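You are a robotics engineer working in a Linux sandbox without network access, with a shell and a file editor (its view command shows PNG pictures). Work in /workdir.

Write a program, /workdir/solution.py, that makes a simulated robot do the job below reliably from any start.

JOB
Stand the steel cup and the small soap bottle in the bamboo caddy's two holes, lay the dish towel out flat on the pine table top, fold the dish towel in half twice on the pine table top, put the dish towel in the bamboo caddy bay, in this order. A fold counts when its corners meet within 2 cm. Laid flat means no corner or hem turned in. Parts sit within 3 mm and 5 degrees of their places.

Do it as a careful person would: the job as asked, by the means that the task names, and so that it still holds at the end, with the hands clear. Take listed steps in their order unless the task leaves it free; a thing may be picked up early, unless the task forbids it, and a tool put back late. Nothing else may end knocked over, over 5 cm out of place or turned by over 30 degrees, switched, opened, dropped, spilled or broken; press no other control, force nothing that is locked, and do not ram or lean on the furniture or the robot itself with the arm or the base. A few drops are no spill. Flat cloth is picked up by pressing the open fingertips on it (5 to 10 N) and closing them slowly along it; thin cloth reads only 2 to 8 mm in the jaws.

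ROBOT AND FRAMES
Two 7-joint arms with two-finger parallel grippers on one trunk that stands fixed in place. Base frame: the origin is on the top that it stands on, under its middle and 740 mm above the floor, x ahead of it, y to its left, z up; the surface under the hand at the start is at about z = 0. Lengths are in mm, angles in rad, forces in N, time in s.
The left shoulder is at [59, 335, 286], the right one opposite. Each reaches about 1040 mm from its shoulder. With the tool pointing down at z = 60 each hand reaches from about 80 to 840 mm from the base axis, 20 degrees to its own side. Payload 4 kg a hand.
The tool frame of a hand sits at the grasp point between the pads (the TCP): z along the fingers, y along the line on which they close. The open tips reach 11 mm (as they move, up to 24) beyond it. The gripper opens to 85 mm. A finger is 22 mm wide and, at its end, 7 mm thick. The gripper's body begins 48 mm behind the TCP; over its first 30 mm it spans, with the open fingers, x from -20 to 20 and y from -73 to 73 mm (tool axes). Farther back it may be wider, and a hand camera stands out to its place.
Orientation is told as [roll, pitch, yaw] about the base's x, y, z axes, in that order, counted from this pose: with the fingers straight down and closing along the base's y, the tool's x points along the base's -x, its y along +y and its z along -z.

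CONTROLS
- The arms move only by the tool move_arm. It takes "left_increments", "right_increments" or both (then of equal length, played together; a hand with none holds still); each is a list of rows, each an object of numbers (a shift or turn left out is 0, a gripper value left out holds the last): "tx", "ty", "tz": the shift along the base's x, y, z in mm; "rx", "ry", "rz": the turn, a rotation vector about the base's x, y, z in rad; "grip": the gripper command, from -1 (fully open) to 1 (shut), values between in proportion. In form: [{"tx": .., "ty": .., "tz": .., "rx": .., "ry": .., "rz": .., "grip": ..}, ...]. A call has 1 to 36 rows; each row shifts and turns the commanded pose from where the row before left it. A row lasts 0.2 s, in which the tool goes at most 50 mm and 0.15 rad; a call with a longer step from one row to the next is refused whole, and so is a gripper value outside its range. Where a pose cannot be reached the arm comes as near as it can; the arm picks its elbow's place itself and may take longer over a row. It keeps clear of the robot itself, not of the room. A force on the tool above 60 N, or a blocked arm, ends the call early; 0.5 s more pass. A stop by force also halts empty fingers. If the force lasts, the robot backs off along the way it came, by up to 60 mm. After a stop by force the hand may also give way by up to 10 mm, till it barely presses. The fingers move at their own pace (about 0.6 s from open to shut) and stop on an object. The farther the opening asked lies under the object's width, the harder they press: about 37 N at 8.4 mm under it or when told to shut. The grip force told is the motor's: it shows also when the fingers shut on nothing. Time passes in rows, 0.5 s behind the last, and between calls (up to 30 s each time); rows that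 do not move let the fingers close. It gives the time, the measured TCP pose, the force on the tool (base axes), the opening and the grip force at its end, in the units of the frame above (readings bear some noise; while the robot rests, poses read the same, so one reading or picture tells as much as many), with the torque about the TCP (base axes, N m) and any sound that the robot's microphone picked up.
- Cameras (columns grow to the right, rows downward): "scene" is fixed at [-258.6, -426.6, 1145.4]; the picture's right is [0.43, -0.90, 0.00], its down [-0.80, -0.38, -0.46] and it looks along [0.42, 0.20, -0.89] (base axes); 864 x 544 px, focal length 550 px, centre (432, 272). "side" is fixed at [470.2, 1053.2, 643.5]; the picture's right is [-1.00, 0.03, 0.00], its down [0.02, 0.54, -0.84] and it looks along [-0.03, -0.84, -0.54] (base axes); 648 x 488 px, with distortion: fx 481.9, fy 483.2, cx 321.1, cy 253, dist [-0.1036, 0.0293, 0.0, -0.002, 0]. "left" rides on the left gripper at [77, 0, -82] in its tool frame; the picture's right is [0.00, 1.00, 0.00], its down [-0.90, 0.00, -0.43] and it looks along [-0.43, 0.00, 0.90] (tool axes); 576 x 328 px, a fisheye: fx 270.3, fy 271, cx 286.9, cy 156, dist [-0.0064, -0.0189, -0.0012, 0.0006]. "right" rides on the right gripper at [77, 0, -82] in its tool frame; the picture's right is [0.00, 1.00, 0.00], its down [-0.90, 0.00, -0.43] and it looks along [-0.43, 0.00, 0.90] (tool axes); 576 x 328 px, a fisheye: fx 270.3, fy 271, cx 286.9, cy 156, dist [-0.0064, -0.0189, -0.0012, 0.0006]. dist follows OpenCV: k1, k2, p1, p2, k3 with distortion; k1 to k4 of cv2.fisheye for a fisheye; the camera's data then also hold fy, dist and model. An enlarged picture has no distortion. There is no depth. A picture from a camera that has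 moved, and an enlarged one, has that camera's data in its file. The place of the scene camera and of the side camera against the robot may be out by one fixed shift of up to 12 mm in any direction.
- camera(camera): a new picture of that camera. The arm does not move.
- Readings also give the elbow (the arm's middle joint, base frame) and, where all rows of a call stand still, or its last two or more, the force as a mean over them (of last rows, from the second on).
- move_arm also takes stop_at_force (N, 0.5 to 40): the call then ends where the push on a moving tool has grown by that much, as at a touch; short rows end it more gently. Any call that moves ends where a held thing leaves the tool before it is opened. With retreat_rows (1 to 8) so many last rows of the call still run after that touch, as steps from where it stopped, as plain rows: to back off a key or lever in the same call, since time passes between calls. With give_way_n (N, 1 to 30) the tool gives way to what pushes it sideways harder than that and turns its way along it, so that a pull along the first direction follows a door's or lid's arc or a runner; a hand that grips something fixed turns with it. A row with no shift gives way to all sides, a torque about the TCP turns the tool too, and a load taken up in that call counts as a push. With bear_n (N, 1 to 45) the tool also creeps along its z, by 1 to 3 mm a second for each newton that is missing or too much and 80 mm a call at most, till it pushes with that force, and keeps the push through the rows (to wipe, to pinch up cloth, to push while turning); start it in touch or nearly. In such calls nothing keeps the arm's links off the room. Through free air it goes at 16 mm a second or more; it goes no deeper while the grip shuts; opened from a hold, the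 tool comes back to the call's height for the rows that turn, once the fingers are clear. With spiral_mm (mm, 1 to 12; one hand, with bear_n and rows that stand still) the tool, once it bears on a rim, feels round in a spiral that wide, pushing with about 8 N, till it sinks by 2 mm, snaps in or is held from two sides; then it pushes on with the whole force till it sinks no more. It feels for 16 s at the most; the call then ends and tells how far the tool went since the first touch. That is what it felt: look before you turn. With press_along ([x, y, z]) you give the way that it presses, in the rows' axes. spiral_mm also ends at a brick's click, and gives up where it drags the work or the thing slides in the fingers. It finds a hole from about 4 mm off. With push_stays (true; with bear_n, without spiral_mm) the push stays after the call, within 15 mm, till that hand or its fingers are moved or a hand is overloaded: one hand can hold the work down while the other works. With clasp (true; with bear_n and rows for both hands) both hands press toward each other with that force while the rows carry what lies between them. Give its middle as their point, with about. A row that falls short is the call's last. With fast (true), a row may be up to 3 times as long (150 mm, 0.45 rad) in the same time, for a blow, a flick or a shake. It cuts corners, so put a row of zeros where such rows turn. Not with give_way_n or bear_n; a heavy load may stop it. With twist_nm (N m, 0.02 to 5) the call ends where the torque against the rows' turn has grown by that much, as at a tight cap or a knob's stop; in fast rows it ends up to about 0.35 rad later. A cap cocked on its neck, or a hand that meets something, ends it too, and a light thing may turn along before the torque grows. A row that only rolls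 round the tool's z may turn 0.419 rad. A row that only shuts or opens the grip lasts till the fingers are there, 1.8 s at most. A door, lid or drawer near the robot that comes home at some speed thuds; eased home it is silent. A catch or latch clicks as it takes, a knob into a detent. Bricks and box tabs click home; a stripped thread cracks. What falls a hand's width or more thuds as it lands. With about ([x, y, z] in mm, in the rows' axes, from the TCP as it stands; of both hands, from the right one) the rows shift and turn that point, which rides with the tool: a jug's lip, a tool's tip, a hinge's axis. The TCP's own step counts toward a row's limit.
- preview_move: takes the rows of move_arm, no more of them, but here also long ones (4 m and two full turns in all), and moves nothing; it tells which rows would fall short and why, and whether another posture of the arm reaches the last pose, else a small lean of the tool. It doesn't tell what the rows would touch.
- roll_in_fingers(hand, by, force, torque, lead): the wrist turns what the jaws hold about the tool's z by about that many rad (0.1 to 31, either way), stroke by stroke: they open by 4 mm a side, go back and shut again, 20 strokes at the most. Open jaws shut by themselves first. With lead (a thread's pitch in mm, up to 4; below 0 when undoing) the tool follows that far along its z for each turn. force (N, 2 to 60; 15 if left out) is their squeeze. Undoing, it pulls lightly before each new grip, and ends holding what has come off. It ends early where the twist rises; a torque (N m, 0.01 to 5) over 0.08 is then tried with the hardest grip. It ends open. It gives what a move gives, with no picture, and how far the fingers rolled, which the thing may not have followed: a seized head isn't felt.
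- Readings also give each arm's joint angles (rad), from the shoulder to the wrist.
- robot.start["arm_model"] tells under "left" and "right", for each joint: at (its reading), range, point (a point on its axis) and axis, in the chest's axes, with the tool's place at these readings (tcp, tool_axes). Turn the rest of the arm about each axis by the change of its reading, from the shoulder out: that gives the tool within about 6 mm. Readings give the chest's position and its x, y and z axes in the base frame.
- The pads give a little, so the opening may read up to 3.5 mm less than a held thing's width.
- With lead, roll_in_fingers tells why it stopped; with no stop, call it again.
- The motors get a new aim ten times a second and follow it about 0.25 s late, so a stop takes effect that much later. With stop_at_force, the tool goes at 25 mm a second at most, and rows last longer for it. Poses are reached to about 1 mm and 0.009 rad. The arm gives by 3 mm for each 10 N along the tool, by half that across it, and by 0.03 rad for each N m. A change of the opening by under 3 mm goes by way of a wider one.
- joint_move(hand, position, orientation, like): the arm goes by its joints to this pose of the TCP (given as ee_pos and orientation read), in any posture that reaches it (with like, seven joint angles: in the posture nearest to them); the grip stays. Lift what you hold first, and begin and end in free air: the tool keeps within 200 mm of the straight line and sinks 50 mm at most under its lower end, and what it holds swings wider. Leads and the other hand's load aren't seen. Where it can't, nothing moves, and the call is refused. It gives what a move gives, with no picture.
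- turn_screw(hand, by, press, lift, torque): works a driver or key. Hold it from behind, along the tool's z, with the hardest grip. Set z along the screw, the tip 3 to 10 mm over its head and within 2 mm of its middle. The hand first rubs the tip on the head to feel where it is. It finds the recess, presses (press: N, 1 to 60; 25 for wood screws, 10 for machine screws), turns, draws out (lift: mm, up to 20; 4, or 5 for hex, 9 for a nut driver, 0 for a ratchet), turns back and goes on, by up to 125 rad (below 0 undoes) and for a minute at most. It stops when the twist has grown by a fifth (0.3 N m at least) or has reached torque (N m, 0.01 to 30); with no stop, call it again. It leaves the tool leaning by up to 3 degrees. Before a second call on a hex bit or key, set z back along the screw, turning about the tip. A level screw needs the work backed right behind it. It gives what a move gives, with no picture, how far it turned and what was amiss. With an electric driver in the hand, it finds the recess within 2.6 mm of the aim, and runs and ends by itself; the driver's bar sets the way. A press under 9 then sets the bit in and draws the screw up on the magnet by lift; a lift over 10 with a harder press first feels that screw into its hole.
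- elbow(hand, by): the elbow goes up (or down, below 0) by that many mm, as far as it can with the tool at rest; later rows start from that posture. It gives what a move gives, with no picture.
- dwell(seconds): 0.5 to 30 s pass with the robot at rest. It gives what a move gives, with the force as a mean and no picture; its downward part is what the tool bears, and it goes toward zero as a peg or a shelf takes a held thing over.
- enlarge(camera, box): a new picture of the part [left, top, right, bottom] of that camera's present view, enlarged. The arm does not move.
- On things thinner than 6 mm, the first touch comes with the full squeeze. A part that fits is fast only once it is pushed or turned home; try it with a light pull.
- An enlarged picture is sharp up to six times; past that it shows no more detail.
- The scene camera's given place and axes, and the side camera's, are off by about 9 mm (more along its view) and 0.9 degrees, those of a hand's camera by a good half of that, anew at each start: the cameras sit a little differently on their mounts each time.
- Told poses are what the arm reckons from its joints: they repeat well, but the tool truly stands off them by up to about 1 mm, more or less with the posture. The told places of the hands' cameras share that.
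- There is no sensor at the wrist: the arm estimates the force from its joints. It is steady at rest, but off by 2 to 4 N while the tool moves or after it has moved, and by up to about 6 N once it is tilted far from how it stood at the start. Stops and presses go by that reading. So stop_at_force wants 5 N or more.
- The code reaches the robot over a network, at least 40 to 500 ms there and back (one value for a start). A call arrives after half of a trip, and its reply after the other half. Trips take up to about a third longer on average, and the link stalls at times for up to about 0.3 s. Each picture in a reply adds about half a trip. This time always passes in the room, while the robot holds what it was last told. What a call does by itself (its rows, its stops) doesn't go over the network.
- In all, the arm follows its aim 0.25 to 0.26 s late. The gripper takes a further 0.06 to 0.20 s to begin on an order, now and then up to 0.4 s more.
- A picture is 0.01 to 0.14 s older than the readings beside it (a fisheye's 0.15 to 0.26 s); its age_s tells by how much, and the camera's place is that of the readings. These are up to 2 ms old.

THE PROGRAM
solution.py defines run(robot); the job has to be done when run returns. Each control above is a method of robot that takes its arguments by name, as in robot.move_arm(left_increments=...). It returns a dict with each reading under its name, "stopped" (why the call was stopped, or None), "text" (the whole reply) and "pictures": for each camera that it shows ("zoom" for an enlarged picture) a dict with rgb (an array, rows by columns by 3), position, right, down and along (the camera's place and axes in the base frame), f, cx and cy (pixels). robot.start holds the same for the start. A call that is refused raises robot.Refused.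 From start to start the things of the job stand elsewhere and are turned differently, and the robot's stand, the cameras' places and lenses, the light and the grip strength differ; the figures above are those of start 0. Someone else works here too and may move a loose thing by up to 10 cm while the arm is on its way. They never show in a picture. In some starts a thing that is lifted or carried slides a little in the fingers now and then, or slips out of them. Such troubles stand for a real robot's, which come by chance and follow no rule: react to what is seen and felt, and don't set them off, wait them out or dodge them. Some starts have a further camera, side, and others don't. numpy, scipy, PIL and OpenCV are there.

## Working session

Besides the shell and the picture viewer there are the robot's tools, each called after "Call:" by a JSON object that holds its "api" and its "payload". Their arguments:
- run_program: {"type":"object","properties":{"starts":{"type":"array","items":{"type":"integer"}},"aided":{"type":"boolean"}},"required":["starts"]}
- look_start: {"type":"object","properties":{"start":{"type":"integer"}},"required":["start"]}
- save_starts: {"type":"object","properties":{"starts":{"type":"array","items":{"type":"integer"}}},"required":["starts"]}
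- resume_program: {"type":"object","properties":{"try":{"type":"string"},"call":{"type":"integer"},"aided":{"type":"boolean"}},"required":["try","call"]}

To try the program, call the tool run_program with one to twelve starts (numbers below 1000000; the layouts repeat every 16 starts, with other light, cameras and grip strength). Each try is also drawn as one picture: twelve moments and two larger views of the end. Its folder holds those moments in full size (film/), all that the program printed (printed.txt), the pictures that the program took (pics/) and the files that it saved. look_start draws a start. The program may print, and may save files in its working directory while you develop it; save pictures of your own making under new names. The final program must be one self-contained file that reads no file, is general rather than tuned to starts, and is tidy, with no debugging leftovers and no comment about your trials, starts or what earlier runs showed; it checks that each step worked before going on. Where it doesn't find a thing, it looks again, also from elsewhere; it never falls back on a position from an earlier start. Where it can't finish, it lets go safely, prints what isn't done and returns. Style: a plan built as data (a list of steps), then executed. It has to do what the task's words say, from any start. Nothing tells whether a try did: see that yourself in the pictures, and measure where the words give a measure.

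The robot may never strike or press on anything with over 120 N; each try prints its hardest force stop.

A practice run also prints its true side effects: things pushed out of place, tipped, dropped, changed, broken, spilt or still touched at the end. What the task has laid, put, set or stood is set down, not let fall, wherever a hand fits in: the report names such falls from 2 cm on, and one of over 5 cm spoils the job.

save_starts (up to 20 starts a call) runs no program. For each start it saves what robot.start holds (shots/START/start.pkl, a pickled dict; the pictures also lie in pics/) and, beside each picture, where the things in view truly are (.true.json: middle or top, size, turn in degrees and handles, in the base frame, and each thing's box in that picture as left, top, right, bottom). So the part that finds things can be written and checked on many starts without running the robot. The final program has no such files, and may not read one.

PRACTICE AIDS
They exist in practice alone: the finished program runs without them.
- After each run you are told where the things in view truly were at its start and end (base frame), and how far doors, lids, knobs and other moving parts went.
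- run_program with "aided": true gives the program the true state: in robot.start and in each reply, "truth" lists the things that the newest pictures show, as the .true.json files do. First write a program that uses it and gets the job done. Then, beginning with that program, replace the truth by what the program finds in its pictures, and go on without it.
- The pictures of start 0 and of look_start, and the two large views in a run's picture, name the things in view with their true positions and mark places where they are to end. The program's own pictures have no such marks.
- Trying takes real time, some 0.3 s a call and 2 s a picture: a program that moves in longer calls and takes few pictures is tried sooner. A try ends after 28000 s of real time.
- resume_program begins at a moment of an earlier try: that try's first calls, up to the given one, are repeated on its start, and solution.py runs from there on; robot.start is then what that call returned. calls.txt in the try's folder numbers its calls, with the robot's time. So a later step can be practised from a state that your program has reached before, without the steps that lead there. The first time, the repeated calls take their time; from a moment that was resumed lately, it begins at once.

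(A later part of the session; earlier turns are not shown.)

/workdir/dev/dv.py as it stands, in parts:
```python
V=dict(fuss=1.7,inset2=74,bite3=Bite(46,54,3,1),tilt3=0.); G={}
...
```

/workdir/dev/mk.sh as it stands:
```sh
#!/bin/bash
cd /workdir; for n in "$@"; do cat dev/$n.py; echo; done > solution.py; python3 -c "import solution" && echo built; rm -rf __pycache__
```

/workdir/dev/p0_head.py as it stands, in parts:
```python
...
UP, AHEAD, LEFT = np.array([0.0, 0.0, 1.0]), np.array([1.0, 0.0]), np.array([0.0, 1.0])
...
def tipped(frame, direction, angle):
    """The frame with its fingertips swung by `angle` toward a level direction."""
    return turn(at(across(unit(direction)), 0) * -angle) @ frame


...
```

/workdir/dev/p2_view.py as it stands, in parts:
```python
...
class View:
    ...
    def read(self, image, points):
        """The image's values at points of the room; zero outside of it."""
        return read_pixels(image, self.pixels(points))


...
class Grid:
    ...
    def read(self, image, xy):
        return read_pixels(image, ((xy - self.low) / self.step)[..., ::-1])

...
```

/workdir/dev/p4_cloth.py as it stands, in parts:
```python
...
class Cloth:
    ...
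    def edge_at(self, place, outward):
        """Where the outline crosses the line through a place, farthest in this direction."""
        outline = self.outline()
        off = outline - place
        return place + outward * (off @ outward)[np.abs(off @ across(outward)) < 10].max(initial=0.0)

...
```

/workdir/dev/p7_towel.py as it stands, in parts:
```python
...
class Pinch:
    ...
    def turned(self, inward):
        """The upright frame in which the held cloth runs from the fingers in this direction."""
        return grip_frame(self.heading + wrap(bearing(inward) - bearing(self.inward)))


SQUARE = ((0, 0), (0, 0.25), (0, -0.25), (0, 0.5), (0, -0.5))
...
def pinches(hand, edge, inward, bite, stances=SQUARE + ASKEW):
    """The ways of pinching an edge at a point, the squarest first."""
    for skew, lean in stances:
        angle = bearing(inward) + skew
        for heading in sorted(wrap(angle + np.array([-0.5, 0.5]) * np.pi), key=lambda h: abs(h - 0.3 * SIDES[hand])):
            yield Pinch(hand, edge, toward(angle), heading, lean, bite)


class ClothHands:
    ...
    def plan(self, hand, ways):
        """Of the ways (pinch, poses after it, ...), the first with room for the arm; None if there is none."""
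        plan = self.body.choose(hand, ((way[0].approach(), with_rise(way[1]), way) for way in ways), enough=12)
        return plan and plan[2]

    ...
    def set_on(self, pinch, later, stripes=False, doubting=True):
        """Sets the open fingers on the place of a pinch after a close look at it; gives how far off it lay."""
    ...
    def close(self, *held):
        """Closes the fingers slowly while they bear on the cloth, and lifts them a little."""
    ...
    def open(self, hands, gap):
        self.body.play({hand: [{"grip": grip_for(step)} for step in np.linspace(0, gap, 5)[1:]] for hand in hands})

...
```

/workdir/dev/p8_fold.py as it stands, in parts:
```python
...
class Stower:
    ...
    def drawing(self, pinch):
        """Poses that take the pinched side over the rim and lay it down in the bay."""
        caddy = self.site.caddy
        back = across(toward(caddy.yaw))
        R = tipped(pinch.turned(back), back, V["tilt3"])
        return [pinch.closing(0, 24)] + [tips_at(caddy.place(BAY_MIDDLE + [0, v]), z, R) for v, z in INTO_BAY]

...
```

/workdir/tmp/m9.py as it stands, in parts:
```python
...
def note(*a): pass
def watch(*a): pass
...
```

```bash
cd /workdir/dev; cat p8_fold.py devlib.py dv.py e35.py e29.py b.sh
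```

```text
# ---------------------------------------------------------------- folding the towel

SPINE_INSET, END_INSET = 31.0, 74.0
SPINE_BITE, END_BITE = Bite(22, 44), Bite(50, 58, 3, 1)
DOUBLING = ((240, 160), (240, 145), (130, 105), (60, 62), (0, 8))


def fills(cloth, length, width, slack):
    """Whether the towel's outline is a rectangle of about this size."""
    sides = cloth.box()[1:3]
    return np.abs(np.subtract(sides, (length, width))).max() < slack and cloth.area > 0.85 * length * width


def is_strip(cloth):
    return fills(cloth, TOWEL_LENGTH + 8, TOWEL_WIDTH / 2 + 8, 28)


def is_packet(cloth):
    return fills(cloth, TOWEL_LENGTH / 2 + 8, TOWEL_WIDTH / 2 + 8, 24)


def square_to(a, b, side):
    """The direction square to the line between two corners that points to this side."""
    normal = across(unit(b.p - a.p))
    return normal * np.sign(normal @ side)


def folding(pinch, goal, outward, lean):
    """Poses that carry a pinched edge over and lay it on an edge that faces `outward`."""
    way, half = unit(goal - pinch.edge), dist(goal, pinch.edge) / 2
    end, top = goal - pinch.bite.depth * outward, 0.88 * (half - pinch.bite.depth)
    marks = ((pinch.middle() + 8 * way, 22, 0), (goal - half * way, top, 0.5), (end - 45 * way, 64, 0.9),
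             (end - 14 * way, 34, 1), (end, 14, 1))
    return [tips_at(xy, height, tipped(pinch.turned(share * outward + (1 - share) * pinch.inward), way, share * lean))
            for xy, height, share in marks]


class Folder:
    """Folds the towel along its length by hanging it from its middle line, then lays the right end on the left one."""

    def __init__(self, hands):
        self.hands, self.body = hands, hands.body

    def pinch_spine(self, doubling):
        """Pinches both ends of the towel's middle line; gives the poses by which each hand is to double it."""
        hands = self.hands
        ends = hands.survey().spine(SPINE_INSET)
        ahead, plans = across(unit(ends[1] - ends[0])), {}
        hands.park("left")
        for hand, end in zip(HANDS, ends):
            plans[hand] = hands.plan(hand, ((pinch, doubling(pinch)) for pinch in pinches(hand, end, ahead, SPINE_BITE, SQUARE)))
            if not plans[hand]:
                raise Trouble("the towel's middle is out of reach")
            hands.set_on(*plans[hand], stripes=True)
        hands.close(*(pinch for pinch, _ in plans.values()))
        return {hand: doubling(pinch) for hand, (pinch, _) in plans.items()}

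    def doubling(self, pinch):
        """Poses that lift a pinched line till the halves hang from it, and draw them out together."""
        line, R = pinch.middle(), grip_frame(pinch.heading, pinch.lean)
        end = np.array([self.hands.home[0] + 265, line[1]])
        return [tips_at(line, z, R) for z in (30, 155)] + [tips_at(end - back * AHEAD, z, R) for back, z in DOUBLING]

    def once(self):
        hands, body = self.hands, self.body
        paths = self.pinch_spine(self.doubling)
        watch("grip1", "left")  # dev
        body.move({hand: path[1:3] for hand, path in paths.items()}, stride=20, rest=2)
        hands.check_holds(HANDS)
        body.move({hand: path[3:] for hand, path in paths.items()}, stride=14, rest=1)
        hands.spot = hands.home + [200, 0]
        hands.draw_out(HANDS, 24)

    def twice(self):
        hands, body, hand = self.hands, self.body, "left"
        cloth = hands.survey()
        left, right = zip(*cloth.sides())
        inward, outward = square_to(*right, LEFT), square_to(*left, LEFT)
        edge, goal = (cloth.edge_at(hems.p + V["inset2"] * unit(fold.p - hems.p) - 20 * out, out)
                      for (hems, fold), out in ((right, -inward), (left, outward)))
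        hands.park(other_hand(hand), 130)
        plan = hands.plan(hand, ((pinch, folding(pinch, goal, outward, lean), lean)
                                 for lean, pinch in product((0.0, -0.3), pinches(hand, edge, inward, END_BITE))))
        if not plan:
            raise Trouble("the towel's end is out of reach")
        pinch, _, lean = plan
        shift = hands.set_on(*plan[:2])
        hands.close(pinch)
        watch("grip2", hand)  # dev
        body.move({hand: folding(pinch, goal + shift, outward, lean)[:3]}, stride=16, rest=2)
        slid = cloth.shift_to(Cloth([hands.eyes.picture(hand)], body.room), goal, 90, 34)
        watch("mid", hand, slid, shift.round())  # dev
        goal = goal + (shift if slid is None or not slid.any() else slid)
        body.move({hand: folding(pinch, goal, outward, lean)[3:]}, stride=14, rest=1)
        watch("land2", hand)  # dev
        hands.spot = goal - TOWEL_LENGTH / 4 * outward
        hands.release([hand], [hand], (END_BITE.depth + 18) * outward, 11)


# ---------------------------------------------------------------- putting the towel in the bay

TWIST_GAP = 80.0
INTO_BAY = ((190, 56), (90, 62), (20, 56), (-32, 16))


class Stower:
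    """Turns the folded towel to lie like the bay, takes it by its folded side and draws it over the caddy's rim."""

    def __init__(self, hands):
        self.hands, self.body, self.site = hands, hands.body, hands.site

    def turn_round(self):
        """Turns the folded towel on the table, under the open fingertips, so that its folded side faces the caddy."""
        hands, body, hand = self.hands, self.body, "left"
        middle, _, _, along = hands.survey().box()
        caddy = self.site.caddy
        spin, goal = wrap(caddy.yaw + np.pi - bearing(along)), caddy.place(BAY_MIDDLE + [0, 400])

        def ways():
            for heading in sorted(np.arange(-np.pi, np.pi, np.pi / 4) + bearing(along), key=lambda h: abs(wrap(h + spin / 2))):
                press = [tips_at(middle + k * (goal - middle), 4 * LAYER, grip_frame(heading + k * spin), TWIST_GAP)
                         for k in (0, 0.5, 1)]
                yield [press[0].shifted(RISE * UP, FULL_GAP), press[0]], with_rise(press[1:])

        hands.park(other_hand(hand))
        plan = body.choose(hand, ways(), 12)
        if not plan:
            raise Trouble("the folded towel is out of reach")
        body.reach(hand, *plan)
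        turning = densify([plan[0][1], *plan[1][:2]], 8, 0.07)
        hands.touch(hand, plan[0][1].shifted(-4 * LAYER * UP, TWIST_GAP))
        body.play({hand: [STILL] * 2 + [{**row_between(a, b), "tz": 0.0} for a, b in zip(turning, turning[1:])]}, bear_n=6)
        hands.spot = goal
        hands.rise([hand])

    def drawing(self, pinch):
        """Poses that take the pinched side over the rim and lay it down in the bay."""
        caddy = self.site.caddy
        back = across(toward(caddy.yaw))
        R = tipped(pinch.turned(back), back, V["tilt3"])
        return [pinch.closing(0, 24)] + [tips_at(caddy.place(BAY_MIDDLE + [0, v]), z, R) for v, z in INTO_BAY]

    def stow(self):
        hands, body, hand = self.hands, self.body, "right"
        hands.park("left")
        self.site.inspect_caddy()
        cloth = hands.survey()
        middle, _, _, along = cloth.box()
        inward = across(along * np.sign(along @ AHEAD))
        body.target = "caddy"
        hands.park("left")
        plan = hands.plan(hand, ((pinch, self.drawing(pinch))
                                 for pinch in pinches(hand, cloth.edge_at(middle, -inward), inward, V["bite3"], SQUARE[:3])))
        if not plan:
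            raise Trouble("the folded towel is out of reach")
        hands.set_on(*plan)
        hands.close(plan[0])
        watch("grip3", hand)  # dev
        path = self.drawing(plan[0])
        body.move({hand: path[:3]}, stride=12)
        watch("rim", hand)  # dev
        hands.check_holds([hand])
        body.move({hand: path[3:]}, stride=9, rest=1)
        watch("in", hand)  # dev
        hands.spot = self.site.caddy.place(BAY_MIDDLE)
        hands.draw_out([hand], 40)
        body.target = None
import pickle, time
SQ=[124,0,452,328]
class Dev:
    """wraps robot: keeps truth and logs"""
    def __init__(s,robot):
        s.r=robot; s.start=robot.start; s.Refused=robot.Refused; s.th={}; s.shots=[]; s.log=[]; s.tag=''; s.t=0; s.last=robot.start
        s.note(robot.start)
    def note(s,res):
        for t in res.get('truth') or []: s.th[t['name']]=t
    def __getattr__(s,name):
        f=getattr(s.r,name)
        def g(**kw):
            res=f(**kw); s.note(res)
            if 'time_s' in res: s.t=res['time_s']; s.last=res
            s.log.append(dict(name=name,kw=kw,tag=s.tag,state={a:b for a,b in res.items() if a not in('pictures','arm_model')}))
            if name in('camera','enlarge'):
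                for k,p in res['pictures'].items():
                    q=dict(p); q['rgb']=cv2.imencode('.png',np.ascontiguousarray(p['rgb']))[1]
                    s.shots.append(dict(tag=s.tag,cam=kw['camera'],kind=name,pic=q,truth=res.get('truth'),t=s.t,
                        state={a:b for a,b in s.last.items() if a not in('pictures','text','truth','arm_model')}))
            return res
        return g
    def save(s):
        pickle.dump(s.shots,open('shots.pkl','wb')); pickle.dump(s.log,open('log.pkl','wb'))
def say(b,tag,hands=HANDS):
    r=b.state
    print(tag,'t',r['time_s'],(r['stopped'] or '')[:60],*[f"| {h[0]} {r[h+'_ee_pos']} F{r[h+'_wrist_force']} g{r[h+'_finger_gap']} q{np.round(r[h+'_joint angles'],1).tolist()}" for h in hands],flush=True)

def note(*a):
    with open('notes.txt','a') as f: print(*a,file=f)
V=dict(fuss=1.7,inset2=74,bite3=Bite(46,54,3,1),tilt3=0.); G={}
def own(): return np.array(G['d'].th['dish towel']['own_corners'])
def pairs():
    c=own(); pair=lambda i,j:round(dist(c[i],c[j])); return f'P {pair(0,1)} {pair(2,3)} ALL {max(pair(i,j) for i,j in combinations(range(4),2))}'
def ALL(): c=own(); return max(dist(c[i],c[j]) for i,j in combinations(range(4),2))
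def watch(tag,*a):
    d=G['d']; extra=''
    if a and isinstance(a[0],Cloth): cl=a[0]; extra=f'A{cl.share:.2f} box{np.round(cl.box()[1:3])}'+(f' flaw{flaw(cl):.1f}' if cl.share>.8 else ''); tag='== '+tag
    elif tag=='mid': extra=str(a)
    elif a: G['eyes'].picture(a[0])
    if d.shots: d.shots[-1]['tag']=tag.strip('= ')
    w=d.th.get('dish towel')
    note(tag,f'#{len(d.shots)-1} @{len(d.log)}',int(d.t),*(('|'.join(' '.join(map(str,p)) for p in own().astype(int)),'o',w['lies_open'],'top',int(w['top_z']),pairs()) if w else ()),extra)
def begin(robot):
    d=G['d']=Dev(robot)
    if 'rgb' not in d.start.get('pictures',{}).get('left',{}): d.start=dict(d.start,pictures={'left':{'rgb':np.zeros((328,576,3))}})
    b=Body(d); G['eyes']=eyes=Eyes(b); b.random=np.random.default_rng(int(abs(robot.start['left_ee_pos'][0])*10+robot.start['pictures']['left']['rgb'].sum()%1000) if 'pictures' in robot.start and 'left' in robot.start['pictures'] else 0)
    G['ch']=lambda *a:a[b.random.integers(len(a))]
    return d,b,Site(b,eyes)
def fake(site):
    d=G['d']; b=site.body
    if 'pine table top' not in d.th or 'dish towel' not in d.th: d.camera(camera='scene')
    T=np.array(d.th['pine table top']['top']); b.room=Room(T[0]+390,T[1]-612); site.empty=[]; site.note_caddy(Caddy(T[:2]+[60,-320],0.))
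    for hand,chain in b.chains.items(): b.room.put(hand+' pillar',chain.points[1],chain.points[1,2]+55,rounding=50)
def run(robot):
    d,b,site=begin(robot); fake(site); t=ClothHands(site); S,F,W=Spreader(t),Folder(t),Stower(t); ch=G['ch']
    def attempt(f,n,*a):
        for k in range(n):
            try: f(*a); return True
            except Trouble as e: note('TROUBLE',f.__name__,e); t.let_go()
    try:
        G['eyes'].first_views(); _s=t.survey; cap=[370]
        def survey(*a):
            if d.t>cap[0]: raise TimeoutError
            return _s(*a)
        t.survey=survey
        V.update(iron=ch(0,1,1),inset2=ch(62,76),bite3=ch(Bite(36,44,3,1),Bite(48,56,3,1)),tilt3=ch(0.,.4)); note({k:V[k] for k in 'iron inset2 bite3 tilt3'.split()})
        if attempt(S.spread,1):
            cap[0]=9999
            if V['iron']: attempt(S.uncurl,1); watch('spread',t.survey())
            if attempt(F.once,2):
                watch('fold1',t.survey())
                if is_strip(t.survey()) and attempt(F.twice,2):
                    watch('fold2',t.survey())
                    if ALL()<60 and d.t<470 and attempt(W.turn_round,1):
                        watch('turned',t.survey())
                        if attempt(W.stow,1): watch('stow',t.survey())
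    except (Trouble,TimeoutError) as e: note('END',e)
    finally: d.save()
def nudge(t,P,by,h='left'):
    b=t.body; S=Stower(t); t.park(other_hand(h)); S.anchor(h,P,np.array([0,1.])); f=b.force(h)[2]
    b.move({h:[b.pose(h).shifted(at(by,0))]},stride=3,rest=1); t.rise([h]); note('nudge',by,f)
def run(robot):
    d,b,site=begin(robot); t=ClothHands(site); S,F,W,P=Spreader(t),Folder(t),Stower(t),Porter(site); ch=G['ch']
    def attempt(f,n,*a):
        for k in range(n):
            try: f(*a); return True
            except Trouble as e:
                note('TROUBLE',f.__name__,e)
                if f.__name__ in('spread','once','twice','stow','nudge'): t.let_go()
    try:
        attempt(site.survey,2)
        for v in (CUP,BOTTLE): attempt(P.stand,3,v)
        t0=d.t; note('vessels',d.t,[v.name for v in site.empty]); _s=t.survey
        def survey(*a):
            if d.t>t0+520: raise TimeoutError
            return _s(*a)
        t.survey=survey
        while True:
            V.update(short1=ch(2,5),inset2=ch(78,90),lean2=ch((-.6,-.3,0.),(-.3,0.)),bite2=ch(Bite(46,54,3,1),Bite(52,60,3,1),Bite(49,57,2,.5)),scoop=ch(22,30)); note(V)
            if not attempt(S.spread,1): break
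            if not attempt(F.once,1): continue
            watch('fold1',t.survey()); c=own()
            if max(dist(c[0],c[1]),dist(c[2],c[3]))>32: continue
            if not attempt(F.twice,1): continue
            cl=t.survey(); watch('fold2',cl)
            if not is_packet(cl): continue
            m,_,_,out=cl.box(); attempt(nudge,1,t,m-40*out-[30,0],np.array(ch([0,10.],[0,10.],[8.,0],[-8.,0]))); watch('nudged',t.survey())
            if d.t<t0+200: continue
            if attempt(W.stow,1): watch('stow',t.survey()); print('ALL',round(ALL())); break
    except (Trouble,TimeoutError) as e: print('TROUBLE',repr(e)); note('END',e)
    finally: d.save()
#!/bin/bash
cd /workdir; dev/mk.sh p0_head p1_motion p2_view p3_find p4_cloth p5_eyes p6_vessel p7_towel p8_fold devlib dv "$@"
```

```bash
cd /workdir/dev; cat p4_cloth.py p5_eyes.py p6_vessel.py
```

```text
# ---------------------------------------------------------------- seeing the towel

TOWEL_LENGTH, TOWEL_WIDTH = 411.0, 291.0
STRIPE_INSETS, STRIPE_HALF, STRIPE_PITCH = (21.0, 34.0), 7.0, 59.0


@dataclass
class Corner:
    """A corner of the towel; `long` and `short` run along its hems, and `blunt` of its point is missing."""
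    p: np.ndarray
    long: np.ndarray
    short: np.ndarray
    score: float = 0.0
    blunt: float = 0.0
    sharp: float = 0.0


class Cloth:
    """The towel as seen from above: maps of where it is, and of its white stripes."""

    def __init__(self, views, room, z=2.0):
        self.grid = grid = Grid((60, room.right), (room.back + 12, room.right + 1260), 1.5)
        cover, white, core, weight = np.zeros((4,) + grid.xy.shape[:2], np.float32)
        for view in views:
            yellow, strength, _ = tints(view.rgb)
            free = view.read(cv2.erode(view.free(), np.ones((5, 5)), borderValue=0), grid.level(z))
            free = (free > 0.99) * np.maximum(-unit(grid.level(z) - view.position)[..., 2], 0) ** 4
            free = (free / np.maximum(view.position[2], 50) ** 2).astype(np.float32)
            pale = ramp(strength, 0.75, 0.45)
            yellow = yellow + 0.15 * ramp(blur(view.rgb[..., 1], 0.8), 215, 240)
            cover += free * view.read(ramp(yellow - 0.02 - 0.16 * ramp(strength, 0.45, 1.1), -0.04, 0.08), grid.level(z))
            white += free * view.read(pale, grid.level(z))
            core += free * view.read(ramp(yellow, 0.25, 0.35) * (1 - pale), grid.level(z))
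            weight += free
        self.seen = (weight > 0).astype(np.float32)
        cover, white, core = (layer / np.maximum(weight, 1e-12) for layer in (cover, white, core))
        core = ndimage.binary_opening(core > 0.5, np.ones((3, 3)))
        between = cv2.morphologyEx(core.astype(np.uint8), cv2.MORPH_CLOSE, (disc(12, grid.step) > 0).astype(np.uint8))
        cover = np.maximum(cover, between * (white > 0.3))
        near = cv2.distanceTransform((~core).astype(np.uint8), cv2.DIST_L2, 3) * grid.step < 18
        labels, count = ndimage.label(ndimage.binary_opening((cover > 0.5) & near, np.ones((3, 3))))
        sizes = np.bincount(labels[core], minlength=count + 1)[1:]
        self.mask = ndimage.binary_fill_holes(labels == 1 + np.argmax(sizes)) if count else labels > 0
        self.area = self.mask.sum() * grid.step ** 2
        self.share = self.area / (TOWEL_LENGTH * TOWEL_WIDTH)
        self.cover = np.where(ndimage.binary_erosion(self.mask, iterations=2), 1,
                              cover * ndimage.binary_dilation(self.mask, iterations=2)).astype(np.float32)
        self.white = white * self.cover

    def middle(self):
        return self.grid.xy[self.mask].mean(axis=0)

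    def outline(self):
        contour = max(cv2.findContours(self.mask.astype(np.uint8), cv2.RETR_EXTERNAL, cv2.CHAIN_APPROX_NONE)[0], key=len)
        return self.grid.place(contour[:, 0, ::-1])

    def cut_off(self):
        """The points of the outline beyond which nothing was seen."""
        outline = self.outline()
        inside = outline[:, 0] < self.grid.xy[-1, 0, 0] - 20
        return outline[inside & (self.grid.read(cv2.erode(self.seen, np.ones((7, 7))), outline) < 0.5)]

    def around(self, place, radius):
        return self.mask & (np.linalg.norm(self.grid.xy - place, axis=-1) < radius)

    def grain(self, region):
        """The direction in which the stripes mostly run in a region."""
        inside = region & ndimage.binary_erosion(self.mask, iterations=3)
        along_x, along_y = (slope[inside] for slope in np.gradient(blur(self.white, 1.5)))
        return across(toward(np.angle(((along_x + 1j * along_y) ** 2).sum()) / 2))

    def tips(self):
        """The pointed places of the outline, each taken for a corner."""
        outline, tips = self.outline(), []
        crowd = self.grid.read(cv2.filter2D(self.cover, -1, disc(24, self.grid.step)), outline)
        pointed = (crowd < 0.42) & (crowd <= ndimage.minimum_filter1d(crowd, 25, mode="wrap"))
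        for tip, share in sorted(zip(outline[pointed], crowd[pointed]), key=lambda pair: pair[1]):
            if all(dist(tip, other.p) > 25 for other in tips):
                near = self.around(tip, 50)
                inward, long = self.grid.xy[near].mean(axis=0) - tip, self.grain(near)
                long, short = (np.copysign(1, way @ inward) * way for way in (long, across(long)))
                corner = self.squared(tip, long, short)
                tips.append(corner if dist(corner.p, tip) < 25 else Corner(tip, long, short))
                tips[-1].sharp = float(0.42 - share)
        return tips

    def hems(self):
        """Pairs of tips, the left one first, each with a merit that tells how like the ends of a long hem they look."""
        found = []
        for pair in combinations(sorted(self.tips(), key=lambda tip: -tip.p[1]), 2):
            span = pair[1].p - pair[0].p
            excess, ends = np.linalg.norm(span) - TOWEL_LENGTH - 10, []
            merit = -max(excess / 17, -excess / 150)
            for tip, long in zip(pair, (unit(span), -unit(span))):
                agrees = max(tip.long @ long, 0) ** 2
                merit += agrees * (1 + 3 * tip.score) + 3 * tip.sharp
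                short = np.copysign(1, across(long) @ (tip.long + tip.short)) * across(long)
                ends.append(tip if agrees > 0.75 else Corner(tip.p, long, short))
            if np.linalg.norm(span) > 220:
                found.append((merit, ends))
        return found

    def sides(self, way=-LEFT):
        """The four outermost tips, as two pairs that share a long side and run this way, the pair on its right first."""
        outline, long = self.outline(), self.grain(self.mask)
        long = long * np.copysign(1, long @ way)
        return [[self.squared(outline[np.argmin(outline @ (along + short))], along, short) for along in (long, -long)]
                for short in (across(long), -across(long))]

    def squared(self, tip, long, short):
        """The corner in which the two edges beside a tip meet, scored by the stripes next to it."""
        outline, lines = self.outline(), []
        off = outline - tip
        for along, aside in ((long, short), (short, long)):
            points = outline[(off @ along > 24) & (off @ along < 85) & (np.abs(off @ aside) < 0.5 * (off @ along) + 8)]
            if len(points) >= 10:
                line = cv2.fitLine(points.astype(np.float32), cv2.DIST_HUBER, 0, 0.01, 0.01)[:, 0].astype(float)
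                lines.append((line[2:], line[:2] * np.sign(line[:2] @ along)))
        if len(lines) < 2 or abs(lines[0][1] @ lines[1][1]) > 0.6:
            return Corner(tip, long, short)
        (a, long), (b, short) = lines
        p = a + long * ((b - a) @ across(short)) / (long @ across(short))
        blunt = ((outline - p) @ unit(long + short))[np.linalg.norm(outline - p, axis=1) < 60].min(initial=60)
        score = max(self.striped(p, long, short, inset + shift, 112)
                    for inset in STRIPE_INSETS for shift in (-3, -1.5, 0, 1.5, 3))
        return Corner(p, long, short, score, float(blunt))

    def striped(self, p, long, short, inset, depth):
        """How well the stripes beside a corner match those of a hem that lies flat, from 0 to 1."""
        u, v = np.arange(14, 42, 3.0), np.arange(1, depth, 1.0)
        white = self.grid.read(self.white, p + u[:, None, None] * long + v[:, None] * short).mean(axis=0)
        wanted = np.abs((v - inset + STRIPE_PITCH / 2) % STRIPE_PITCH - STRIPE_PITCH / 2) < STRIPE_HALF
        return float(np.minimum(white, wanted).sum() / np.maximum(white, wanted).sum())

    def spine(self, inset):
        """The points at which the flat towel's middle line is `inset` from its ends; it runs along a stripe's edge."""
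        ends = [(a.p + b.p) / 2 for a, b in zip(*self.sides())]
        along = unit(ends[1] - ends[0])
        ahead, u, v = across(along), np.arange(-18, 19, 3.0), np.arange(-29, 30.0)

        def stripe_from(place):
            white = self.grid.read(self.white, place + u[:, None, None] * along + v[:, None] * ahead).mean(axis=0)
            return np.angle(white @ np.exp(2j * np.pi * v / STRIPE_PITCH)) * STRIPE_PITCH / (2 * np.pi)

        middle = np.mean([self.edge_at(np.mean(ends, axis=0), way) for way in (ahead, -ahead)], axis=0)
        beside = np.copysign(np.ptp(STRIPE_INSETS) / 2, stripe_from(middle))
        note("spine", np.round([stripe_from(p) for p in (middle, ends[0] + inset * along, ends[1] - inset * along)], 1))  # dev
        return [p + (stripe_from(p) - beside) * ahead for p in (ends[0] + inset * along, ends[1] - inset * along)]

    def edge_at(self, place, outward):
        """Where the outline crosses the line through a place, farthest in this direction."""
        outline = self.outline()
        off = outline - place
        return place + outward * (off @ outward)[np.abs(off @ across(outward)) < 10].max(initial=0.0)

    def shift_to(self, later, place, radius=45.0, most=14.0, stripes=False):
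        """How the outline near a place, and the stripes if asked, have shifted in a later look; None if not found again."""
        if later.area < 300:
            return None
        shifts, misses = Grid((-most, -most), (most + 1, most + 1), 1.0).xy.reshape(-1, 2), []
        for then, now in ((self.mask, later.mask), (self.white > 0.5, later.white > 0.5))[:1 + stripes]:
            points = self.grid.xy[then ^ ndimage.binary_erosion(then)]
            points = points[np.linalg.norm(points - place, axis=1) < radius]
            points = points[later.grid.read(cv2.erode(later.seen, np.ones((9, 9))), points) > 0.5]
            away = ndimage.distance_transform_edt(now == ndimage.binary_erosion(now), later.grid.step)
            misses += [later.grid.read(np.minimum(away, 8).astype(np.float32), point + shifts) for point in points]
        if len(misses) < 12:
            return np.zeros(2)
        misses = np.mean(misses, axis=0) + 0.5 * np.linalg.norm(shifts, axis=1) / most
        return shifts[np.argmin(misses)] if misses.min() < 4.5 else None

    def box(self):
        """The middle, the length and the width of the smallest rectangle round the towel, and the direction of its length."""
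        middle, size, angle = cv2.minAreaRect(self.outline().astype(np.float32))
        along = toward(np.radians(angle + 90 * (size[1] > size[0])))
        return np.array(middle), max(size), min(size), along * np.copysign(1, -along[1])
# ---------------------------------------------------------------- looking

HEADINGS = (0.0, 0.5, -0.5, 1.0, -1.0, 1.5, -1.5, 2.0, -2.0)


class Eyes:
    """Takes pictures with the hands' cameras."""

    def __init__(self, body):
        self.body = body
        self.offsets = {hand: [] for hand in HANDS}
        height, width = body.robot.start["pictures"]["left"]["rgb"].shape[:2]
        self.box = [(width - height) // 2, 0, (width + height) // 2, height]

    def picture(self, hand):
        body, offsets = self.body, self.offsets[hand]
        view = View(body.robot.enlarge(camera=hand, box=self.box)["pictures"]["zoom"], gap=body.gap(hand))
        if len(offsets) < 3 and view.gap > FULL_GAP - 2:
            offset = mount_offset(view)
            if offset is not None:
                offsets.append(offset)
        view.mount(self.offset(hand))
        return view

    def first_views(self):
        """The hands' wide pictures from the start."""
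        for hand in HANDS:
            self.picture(hand)
        return [View(self.body.robot.start["pictures"][hand], self.offset(hand), self.body.gap(hand)) for hand in HANDS]

    def offset(self, hand):
        return np.median(self.offsets[hand], axis=0) if self.offsets[hand] else np.zeros(6)

    def look_round(self, hand, spot, height):
        """A picture from above, taken from the side that leaves the arm most at ease."""
        shoulder = self.body.chains[hand].points[1, :2]
        headings = sorted(np.arange(-np.pi, np.pi, np.pi / 8),
                          key=lambda h: abs(dist(spot - (0.3 * height + 170) * toward(h), shoulder) - 430))
        return self.look(hand, spot, height, headings[:8])

    def look(self, hand, spot, height, headings=HEADINGS):
        """A picture from above, with the spot in the middle of what the fingers leave free."""
        def poses():
            for tilt, z in ((0.0, height), (-0.25, height), (0.25, height), (0.0, 0.8 * height)):
                for heading in headings:
                    R = grip_frame(heading, CAMERA_TILT + tilt)
                    camera = at(spot - z * np.tan(0.29 + tilt) * toward(heading), z)
                    yield Pose(camera - R @ CAMERA_PLACE, R, FULL_GAP)

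        if not self.body.go_to_any(hand, poses()):
            raise Trouble(f"the {hand} hand cannot look at {np.round(spot)}")
        return self.picture(hand)


SEARCH_SPOTS = ((-330, 230), (-600, 130), (-120, 170), (-480, 330), (-330, 520), (-680, 260), (-330, 90))


class Site:
    """What is known of the room, the caddy and the vessels; SEARCH_SPOTS count from the room's corner."""

    def __init__(self, body, eyes):
        self.body, self.eyes = body, eyes
        self.caddy, self.empty, self.views = None, [CUP, BOTTLE], []
        self.places, self.lost_near = {}, {}

    def survey(self):
        """Finds the walls, then the caddy and the vessels."""
        body = self.body
        if not self.views:
            self.views = [(view, 4) for view in self.eyes.first_views()]
        self.views.append((View(body.robot.camera(camera="scene")["pictures"]["scene"]), 0.4))
        walls = find_walls(self.views)
        if None in walls:
            raise Trouble("the walls behind the table do not show")
        body.room = Room(walls[0] - 12, walls[1] + 15)
        for hand, chain in body.chains.items():
            body.room.put(hand + " pillar", chain.points[1], chain.points[1, 2] + 55, rounding=50)
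        views = self.search(lambda: self.caddy and len(self.places) == 2)
        walls = find_walls(self.views + [(view, 8) for view in views])
        body.room.back, body.room.right = walls[0] - 8, walls[1] + 8
        self.inspect_caddy()

    def search(self, found, near=()):
        """Looks from place after place for the caddy and for the vessels that are missing, till `found()`."""
        room, views = self.body.room, []
        for spot in [*near, *(np.add(spot, (room.back, room.right)) for spot in SEARCH_SPOTS)]:
            try:
                views.append(self.eyes.look_round("right", spot, 360))
            except Trouble:
                continue
            for vessel in self.empty:
                place = None if vessel in self.places else find_vessel(views[-1], vessel, room)
                if place is not None:
                    self.note_vessel(vessel, place)
            if not self.caddy:
                self.note_caddy(find_caddy(views))
            if found():
                return views
        missing = [vessel.name for vessel in self.empty if vessel not in self.places] + ["caddy"] * (not self.caddy)
        raise Trouble("not found: " + ", ".join(missing))

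    def note_vessel(self, vessel, place, foot=0.0):
        if place is None:
            self.lost_near[vessel] = self.places.pop(vessel)
        else:
            self.places[vessel] = place
            self.body.room.put(vessel.name, place, foot + vessel.height, rounding=vessel.radius)

    def note_caddy(self, caddy):
        if caddy:
            self.caddy = caddy
            self.body.room.put("caddy", caddy.middle, CADDY_TOP, CADDY_HALF, toward(caddy.yaw))
            for vessel in {CUP, BOTTLE} - set(self.empty):
                self.note_vessel(vessel, caddy.place(vessel.hole), CADDY_FLOOR)

    def locate(self, vessel):
        if vessel not in self.places:
            self.search(lambda: vessel in self.places, [self.lost_near[vessel]])
            self.inspect_caddy()
        return self.places[vessel]

    def confirm_in_hole(self, vessel):
        """Looks whether a vessel stands in its hole."""
        self.empty.remove(vessel)
        self.note_caddy(self.caddy)
        try:
            view, hole = self.inspect_caddy(), self.caddy.place(vessel.hole)
            seen = fit_vessel(view, vessel, hole, 9, CADDY_FLOOR)
            note("confirm", vessel.name, seen is not None and seen - hole)  # dev
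            if seen is None or dist(seen, hole) > 6:
                raise Trouble(f"the {vessel.name} is not in its hole")
        except Trouble:
            self.empty.append(vessel)
            self.note_vessel(vessel, None)
            raise

    def inspect_caddy(self):
        """Takes the caddy's exact place afresh; gives the picture that shows it."""
        for local, height in (((-110, 0), 280), ((-40, 0), 380), ((-100, 0), 330), ((40, 0), 400)):
            view = self.eyes.look_round("right", self.caddy.place(local), height)
            caddy = fit_caddy(view, self.caddy, self.empty)
            if not caddy:
                self.note_caddy(find_caddy([view], None if len(self.empty) == 2 else self.caddy.yaw))
                caddy = fit_caddy(view, self.caddy, self.empty)
            if caddy:
                self.note_caddy(caddy)
                return view
        raise Trouble("the caddy's edges do not show")
# ---------------------------------------------------------------- standing the cup and the bottle in the caddy

LOW_CARRY, SWUNG_CARRY, HIGH_CARRY, HOVER = 58.0, 74.0, 140.0, 38.0
LEANS = (0.0, 0.3, -0.3, 0.6, 0.9, -0.6)


@dataclass
class Hold:
    """How the hand stands to an upright vessel."""
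    vessel: Vessel
    heading: float
    lean: float

    def pose(self, xy, foot, gap=None):
        return Pose(at(xy, foot + self.vessel.grip_height), grip_frame(self.heading, self.lean), gap)

    def over(self, xy, foot=0.0, gap=None):
        return self.pose(xy, foot + self.vessel.height - self.vessel.grip_height + HOVER, gap)

    def taking(self, xy, height=SWUNG_CARRY):
        return [self.over(xy, 0, FULL_GAP), self.pose(xy, 0), self.pose(xy, height, 0)]

    def placing(self, xy, height=SWUNG_CARRY):
        return [self.pose(xy, height, 0), self.pose(xy, CADDY_FLOOR),
                self.pose(xy, CADDY_FLOOR, 2 * self.vessel.radius + 16), self.over(xy, CADDY_FLOOR)]

    def load(self):
        """A ball round the vessel's lower part, in the tool's frame."""
        return np.r_[-(self.vessel.grip_height - 20) * grip_frame(0, self.lean)[2], self.vessel.radius + 7]


class Porter:
    """Stands the vessels in their holes."""

    def __init__(self, site):
        self.site, self.body, self.eyes, self.hand = site, site.body, site.eyes, "right"

    def merit(self, path):
        return self.body.best_posture(self.hand, path[:1], path[1:])[0]

    def holds(self, vessel, lean, path):
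        """The few holds with which the arm has most room for a path, each with its merit."""
        holds = [Hold(vessel, heading, lean) for heading in np.arange(-np.pi, np.pi, np.pi / 12)]
        rated = [(self.merit(path(hold)), hold) for hold in holds]
        rated.sort(key=lambda entry: abs(entry[1].heading + 0.4) - min(entry[0], 18))
        return [entry for entry in rated[:6] if entry[0] > 2]

    def arc(self, start, end, vessel):
        """A pose between two others, on an arc round the shoulder; None if the vessel would not pass there."""
        shoulder, between = self.body.chains[self.hand].points[1, :2], blend(start, end, 2)[0]
        radius = (dist(start.p[:2], shoulder) + dist(end.p[:2], shoulder)) / 2
        between.p[:2] = shoulder + radius * unit(between.p[:2] - shoulder)
        feet = np.array([[pose.p] for pose in densify([start, between, end], 15)])
        feet[..., 2] += vessel.radius - vessel.grip_height
        return between if self.body.room.clearance(feet, np.array([vessel.radius]), vessel.name).min() > 10 else None

    def plan(self, vessel, place, hole):
        """The holds at both ends and the level way between them; no way where the arm has to change its posture."""
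        best = (0, None)
        for lean in LEANS:
            pairs = list(product(self.holds(vessel, lean, lambda hold: hold.taking(place)),
                                 self.holds(vessel, lean, lambda hold: hold.placing(hole))))
            pairs.sort(key=lambda pair: abs(pair[0][1].heading - pair[1][1].heading))
            for (first_merit, first), (last_merit, last) in pairs[:8]:
                options = [(min(first_merit, last_merit, 18) / 2, (first, [], last))]
                for height in (LOW_CARRY, HIGH_CARRY):
                    taking, placing = first.taking(place, height), last.placing(hole, height)
                    between = self.arc(taking[-1], placing[0], vessel)
                    if between:
                        merit = self.merit([*taking, between, *placing])
                        options.append((merit, (first, [taking[-1], between, placing[0]], last)))
                        break
                best = max(best, *options, key=lambda option: option[0])
                if best[0] >= 12:
                    return best[1]
        if best[1] is None:
            raise Trouble(f"the {vessel.name} is out of reach")
        return best[1]

    def stand(self, vessel):
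        """Takes a vessel to its hole and looks whether it stands in it."""
        body, site = self.body, self.site
        place, hole = site.locate(vessel), site.caddy.place(vessel.hole)
        body.target = vessel.name
        first, way, last = self.plan(vessel, place, hole)
        try:
            place = self.grasp(first, place, [*way, *last.placing(hole)] if way else first.taking(place)[2:])
            self.carry(first, way, last, hole)
            self.insert(last, hole)
        except Trouble:
            if self.holds_fast(vessel) and dist(body.pose(self.hand).p, first.pose(place, 0).p) > 8:
                self.carry(last, [], first, place)
                body.move({self.hand: [first.pose(place, -8)]}, stride=5, stop_at_force=6)
            raise
        finally:
            self.let_go(first)
        site.confirm_in_hole(vessel)

    def holds_fast(self, vessel):
        return abs(self.body.gap(self.hand) - 2 * vessel.radius + 1) < 4

    def grasp(self, hold, place, later):
        """Grips the vessel after a close look at it; gives its exact place."""
        body, hand, vessel = self.body, self.hand, hold.vessel
        body.reach(hand, [hold.over(place, 0, FULL_GAP)], [hold.pose(place, 0), *later])
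        seen = fit_vessel(self.eyes.picture(hand), vessel, place, 24)
        self.site.note_vessel(vessel, seen)
        if seen is None or dist(seen, place) > 9:
            raise Trouble(f"the {vessel.name} has moved")
        body.move({hand: [hold.over(seen)]})
        stopped = body.move({hand: [hold.pose(seen, 0)]}, stride=10, stop_at_force=8)
        self.site.note_vessel(vessel, None)
        if stopped:
            raise Trouble(f"the hand met something on its way down to the {vessel.name}")
        body.set_gap([hand], 0)
        if not self.holds_fast(vessel):
            raise Trouble(f"the fingers missed the {vessel.name}")
        return seen

    def carry(self, first, way, last, goal):
        """Lifts the vessel and brings it over the goal, along the level way if there is one."""
        body, hand, vessel = self.body, self.hand, first.vessel
        body.move({hand: [body.pose(hand).at_height(way[0].p[2] if way else vessel.grip_height + SWUNG_CARRY)]}, stride=20)
        if way:
            body.move({hand: way[1:]}, stride=30)
        else:
            body.chains[hand].load = first.load()
            body.reach(hand, [last.pose(goal, SWUNG_CARRY)], [last.pose(goal, LOW_CARRY)])
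            body.chains[hand].load = NO_LOAD
        body.move({hand: [last.pose(goal, LOW_CARRY)]}, stride=25, rest=1)
        if not self.holds_fast(vessel):
            raise Trouble(f"the {vessel.name} slipped out")

    def insert(self, hold, hole):
        """Lowers the vessel till it touches, and feels for the hole if it stands on the rim."""
        body, hand = self.body, self.hand

        def on_rim():
            return body.pose(hand).p[2] - hold.vessel.grip_height > CADDY_TOP - 12

        body.move({hand: [hold.pose(hole, -4)]}, stride=5, stop_at_force=6)
        if on_rim():
            body.play({hand: [STILL] * 3}, bear_n=8, spiral_mm=7, press_along=[0, 0, -1])
            body.move({hand: [body.pose(hand).at_height(hold.vessel.grip_height - 4)]}, stride=5, stop_at_force=6)
        if on_rim():
            raise Trouble(f"the {hold.vessel.name} does not go into its hole")

    def let_go(self, hold):
        """Opens the fingers and lifts them clear of the vessel."""
        body, hand = self.body, self.hand
        body.chains[hand].load = NO_LOAD
        if body.gap(hand) < 2 * hold.vessel.radius + 10:
            body.set_gap([hand], 2 * hold.vessel.radius + 16)
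        here = body.pose(hand)
        body.move({hand: [here.at_height(max(here.p[2], hold.over(here.p, CADDY_FLOOR).p[2]))]}, stride=20)
        body.set_gap([hand], FULL_GAP)
        body.target = None
```

```bash
cd /workdir; cat tmp/fs.py tmp/m9.py; cat tmp/raw.py tmp/ov.py
```

```text
import sys,re,glob,numpy as np
# fs.py run [starts]: compact fold log, corners relative to the bottom ones
for d in sorted(glob.glob(f'/workdir/runs/{sys.argv[1]}_start*')):
    s=d.split('start')[1]
    if len(sys.argv)>2 and s not in sys.argv[2:]: continue
    L=open(d+'/notes.txt').read().replace('np.float64','').splitlines(); print('---',s); stage=0; sp=[]; flat=None
    for l in L:
        m=re.match(r'(== )?(\w+) #(\d+) @(\d+) (\d+) ((?:-?\d+ -?\d+ -?\d+\|?){4}) o ([\d.]+) top (\d+) P (\d+) (\d+) ALL (\d+) ?(.*)',l)
        if not m:
            if l[0]=='{': print(re.sub(r'Bite\(depth=(\d+).*?\)',r'B\1',l).replace("'",''))
            elif l.startswith(('TROUB','END')): (sp.append if not stage else print)(l[:70])
            elif l.startswith('pull'): sp.append('pull')
            elif l.startswith('lay'): sp.append('L'+str(l.count("'")//2))
            elif l.startswith(('scooped','X')): print('  ',l)
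            continue
        tag=m[2]; c=np.array([p.split() for p in m[6].split('|')],int)
        if tag=='spread':
            if stage: stage=0; sp=[]
            f=re.search(r'flaw([\d.]+)',l); sp.append(f"#{m[3]}:{m[7]}"+(f" f{f[1]} z{c[:,2].tolist()}".replace(', ',',') if f else '')); flat=c; continue
        if tag in('mid','grip1') and not stage:
            stage=1; print(' '.join(sp)); sp=[]; o=np.argsort(flat[:,0]); nr,fr=o[:2],o[2:]; nl,nr_=nr[np.argsort(-flat[nr,1])]; fl,fr_=fr[np.argsort(-flat[fr,1])]; prev=flat
        if not stage or (tag=='mid' and stage<2) or tag in('hang1','opened'): continue
        F=lambda a,b:f"({c[a,0]-c[b,0]:3d},{c[a,1]-c[b,1]:3d},z{c[a,2]:2d})"
        if tag=='land2': stage=2
        if stage<2: print(f"  {tag:7s}#{m[3]} L c{nl} mv({c[nl,0]-prev[nl,0]:3d},{c[nl,1]-prev[nl,1]:3d},z{c[nl,2]:2d}) top{F(fl,nl)} | R mv({c[nr_,0]-prev[nr_,0]:3d},{c[nr_,1]-prev[nr_,1]:3d},z{c[nr_,2]:2d}) top{F(fr_,nr_)} P {m[9]} {m[10]}",m[12][6:])
        else: print(f"  {tag:7s}#{m[3]} L1 mv({c[nl,0]-prev[nl,0]:3d},{c[nl,1]-prev[nl,1]:4d},z{c[nl,2]:2d}) L2{F(fl,nl)} L3{F(fr_,nl)} L4{F(nr_,nl)} top {m[8]} ALL {m[11]}",m[12][6:] if m[1] else '')
        prev=c
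        if tag=='fold1': stage=1.5
    if sp: print(' '.join(sp))
exec(open('/workdir/dev/mock.py').read())
def note(*a): pass
def watch(*a): pass
class Rect(Cloth):
    def __init__(s,room,lo,hi,ax):
        s.grid=g=Grid((60,room.right),(room.back+12,room.right+1260),1.5); s.mask=((g.xy>lo)&(g.xy<hi)).all(-1); s.cover=s.mask.astype(np.float32); s.area=s.mask.sum()*2.25; s.share=s.area/411/291
        s.white=s.cover*(np.abs((g.xy[...,ax]-lo[ax]-34+29.5)%59-29.5)<7).astype(np.float32); s.seen=np.ones_like(s.cover)
    def shift_to(s,*a,**k): return np.zeros(2)
_C=Cloth
for i in map(int,sys.argv[1:]):
    m=Mock(i); d,b,site=begin(m); fake(site); t=ClothHands(site); H=t.home; Cloth=lambda *a:None; site.inspect_caddy=lambda:site.eyes.look_round('right',site.caddy.place((-110,0)),280); Eyes.picture=lambda s,h:None
    def at_(lo,hi,ax):
        def sv():
            t.cloth=Rect(b.room,lo,hi,ax); sp=t.cloth.middle(); t.park('right'); t.eyes.look('left',sp,410); return t.cloth
        t.survey=sv
    F=Folder(t); W=Stower(t); print('layout',i,H,end=' ')
    B=site.caddy.place(BAY_MIDDLE+[0,400])
    for name,f,lo,hi,ax in (('u',Spreader(t).uncurl,H+[0,-205],H+[291,205],0),('1',F.once,H+[0,-205],H+[291,205],0),('2',F.twice,H+[125,-205],H+[275,205],0),('turn',W.turn_round,H+[125,0],H+[275,210],0),('stow',W.stow,B+[-105,-75],B+[105,75],1)):
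        at_(lo,hi,ax); t0=m.t; s0=m.swings
        try: r=f(); print(name,r,round(m.t-t0),m.swings-s0,end=' | ',flush=True)
        except Trouble as e: print(name,"TROUBLE",e); break
    print()
import sys; sys.path.insert(0,'/workdir/dev')
from data import *
# raw.py cols size run[:tags] ...
cols,size=map(int,sys.argv[1:3]); ims=[]
for a in sys.argv[3:]:
    r,_,tags=a.partition(':'); r=r.replace('.','_start')
    for k,s in enumerate(shots(r)):
        if tags and s['tag'] not in tags.split(',') and str(k) not in tags.split(','): continue
        im=bgr(s['pic']['rgb']); im=cv2.resize(im,(size,int(size*im.shape[0]/im.shape[1])),interpolation=cv2.INTER_AREA); cv2.putText(im,f"{r.replace('_start','.')} {k} {s['tag']}",(4,16),0,.5,(255,255,0),1); ims.append(im)
mont(ims,'/workdir/tmp/a.png',cols,size); print(len(ims))
exec(open('/workdir/tmp/views.py').read())
# ov.py cols size half run[:tags] : rectified survey pictures round the true centre, with true corners
cols,size,half=map(int,sys.argv[1:4]); ims=[]
for a in sys.argv[4:]:
    r,_,tags=a.partition(':'); r=r.replace('.','_start'); sh=shots(r); vs={int(n.split()[1]):(v,w) for n,v,w in towel_views([r])}
    last=None
    for k,s in enumerate(sh):
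        t=s['tag']; ok=(t in tags.split(',') or str(k) in tags.split(',') or t.replace('spread','s') in tags.split(',')) if tags else t[:4] in('spre','fold','stow')
        if not ok or k not in vs: continue
        v,w=vs[k]; c=np.array(w['own_corners']); mid=(np.minimum(c[:,:2].min(0),w['centre'][:2])+np.maximum(c[:,:2].max(0),w['centre'][:2]))/2 if w['lies_open']>.4 else np.array(w['centre'][:2]); G=Grid(mid-half,mid+half,2*half/size)
        acc=np.zeros(G.xy.shape[:2]+(3,),np.float32); wt=np.zeros(G.xy.shape[:2]+(1,),np.float32)
        for j in range(k,k-3,-1):
            if j not in vs or np.abs(np.array(vs[j][1]['own_corners'])-c).max()>2 or vs[j][0].position[2]<250: break
            u=vs[j][0]; f=(u.read(u.free(),G.level(2))[...,None]>.99)*(wt==0); acc+=f*u.read(u.rgb,G.level(2)); wt+=f
        if not wt.any(): acc=v.read(v.rgb,G.level(2))
        im=np.clip(bgr(acc[::-1,::-1])*1.2,0,255).astype(np.uint8)[:size,:size].copy()
        P=lambda p:tuple((size-1-(np.asarray(p)[:2]-G.low)/G.step)[::-1].round().astype(int).tolist())
        for i,p in enumerate(c): cv2.circle(im,P(p),2,(255,0,0),-1); cv2.putText(im,str(i),P(p[:2]+[4,-4]),0,.5,(255,0,0),1)
        cv2.putText(im,f"{r.replace('_start','.')} {k} {t} {w['lies_open']}",(4,14),0,.45,(255,255,0),1); ims.append(im)
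mont(ims,'/workdir/tmp/a.png',cols,size); print(len(ims))
```

```bash
cd /workdir; python - <<'E'
s=open('dev/p8_fold.py').read()
s=s.replace('''    def drawing(self, pinch):''','''    def drawing(self, pinch, tilt, lean):''')
s=s.replace('''R = tipped(pinch.turned(back), back, V["tilt3"])''','''R = tipped(tipped(pinch.turned(back), back, tilt), AHEAD, lean)''')
s=s.replace('''        plan = hands.plan(hand, ((pinch, self.drawing(pinch))
                                 for pinch in pinches(hand, cloth.edge_at(middle, -inward), inward, V["bite3"], SQUARE[:3])))''','''        plan = hands.plan(hand, ((pinch, self.drawing(pinch, *stance), stance) for stance in product((V["tilt3"], 0.4), (0, 0.15))
                                 for pinch in pinches(hand, cloth.edge_at(middle, -inward), inward, V["bite3"], SQUARE[:3])))''')
s=s.replace('''        hands.set_on(*plan)
        hands.close(plan[0])
        watch("grip3", hand)  # dev
        path = self.drawing(plan[0])''','''        hands.set_on(*plan[:2])
        hands.close(plan[0])
        watch("grip3", hand)  # dev
        note("X stance", plan[2])  # dev
        path = self.drawing(plan[0], *plan[2])''')
open('dev/p8_fold.py','w').write(s)
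E
dev/b.sh e35; timeout 280 python tmp/m9.py 4 0 9 2>&1 | tail -5
```

```text
built
layout 4 [317.  123.5] u None 38 3 | 1 None 41 1 | 2 None 43 3 | turn None 46 8 | stow None 41 1 | 
layout 0 [320.   23.5] u None 42 4 | 1 None 39 0 | 2 None 38 2 | turn None 22 2 | stow None 49 3 | 
layout 9 [317.   0.] u None 45 5 | 1 None 45 2 | 2 None 43 3 | turn None 31 4 | stow None 75 10 | 
```

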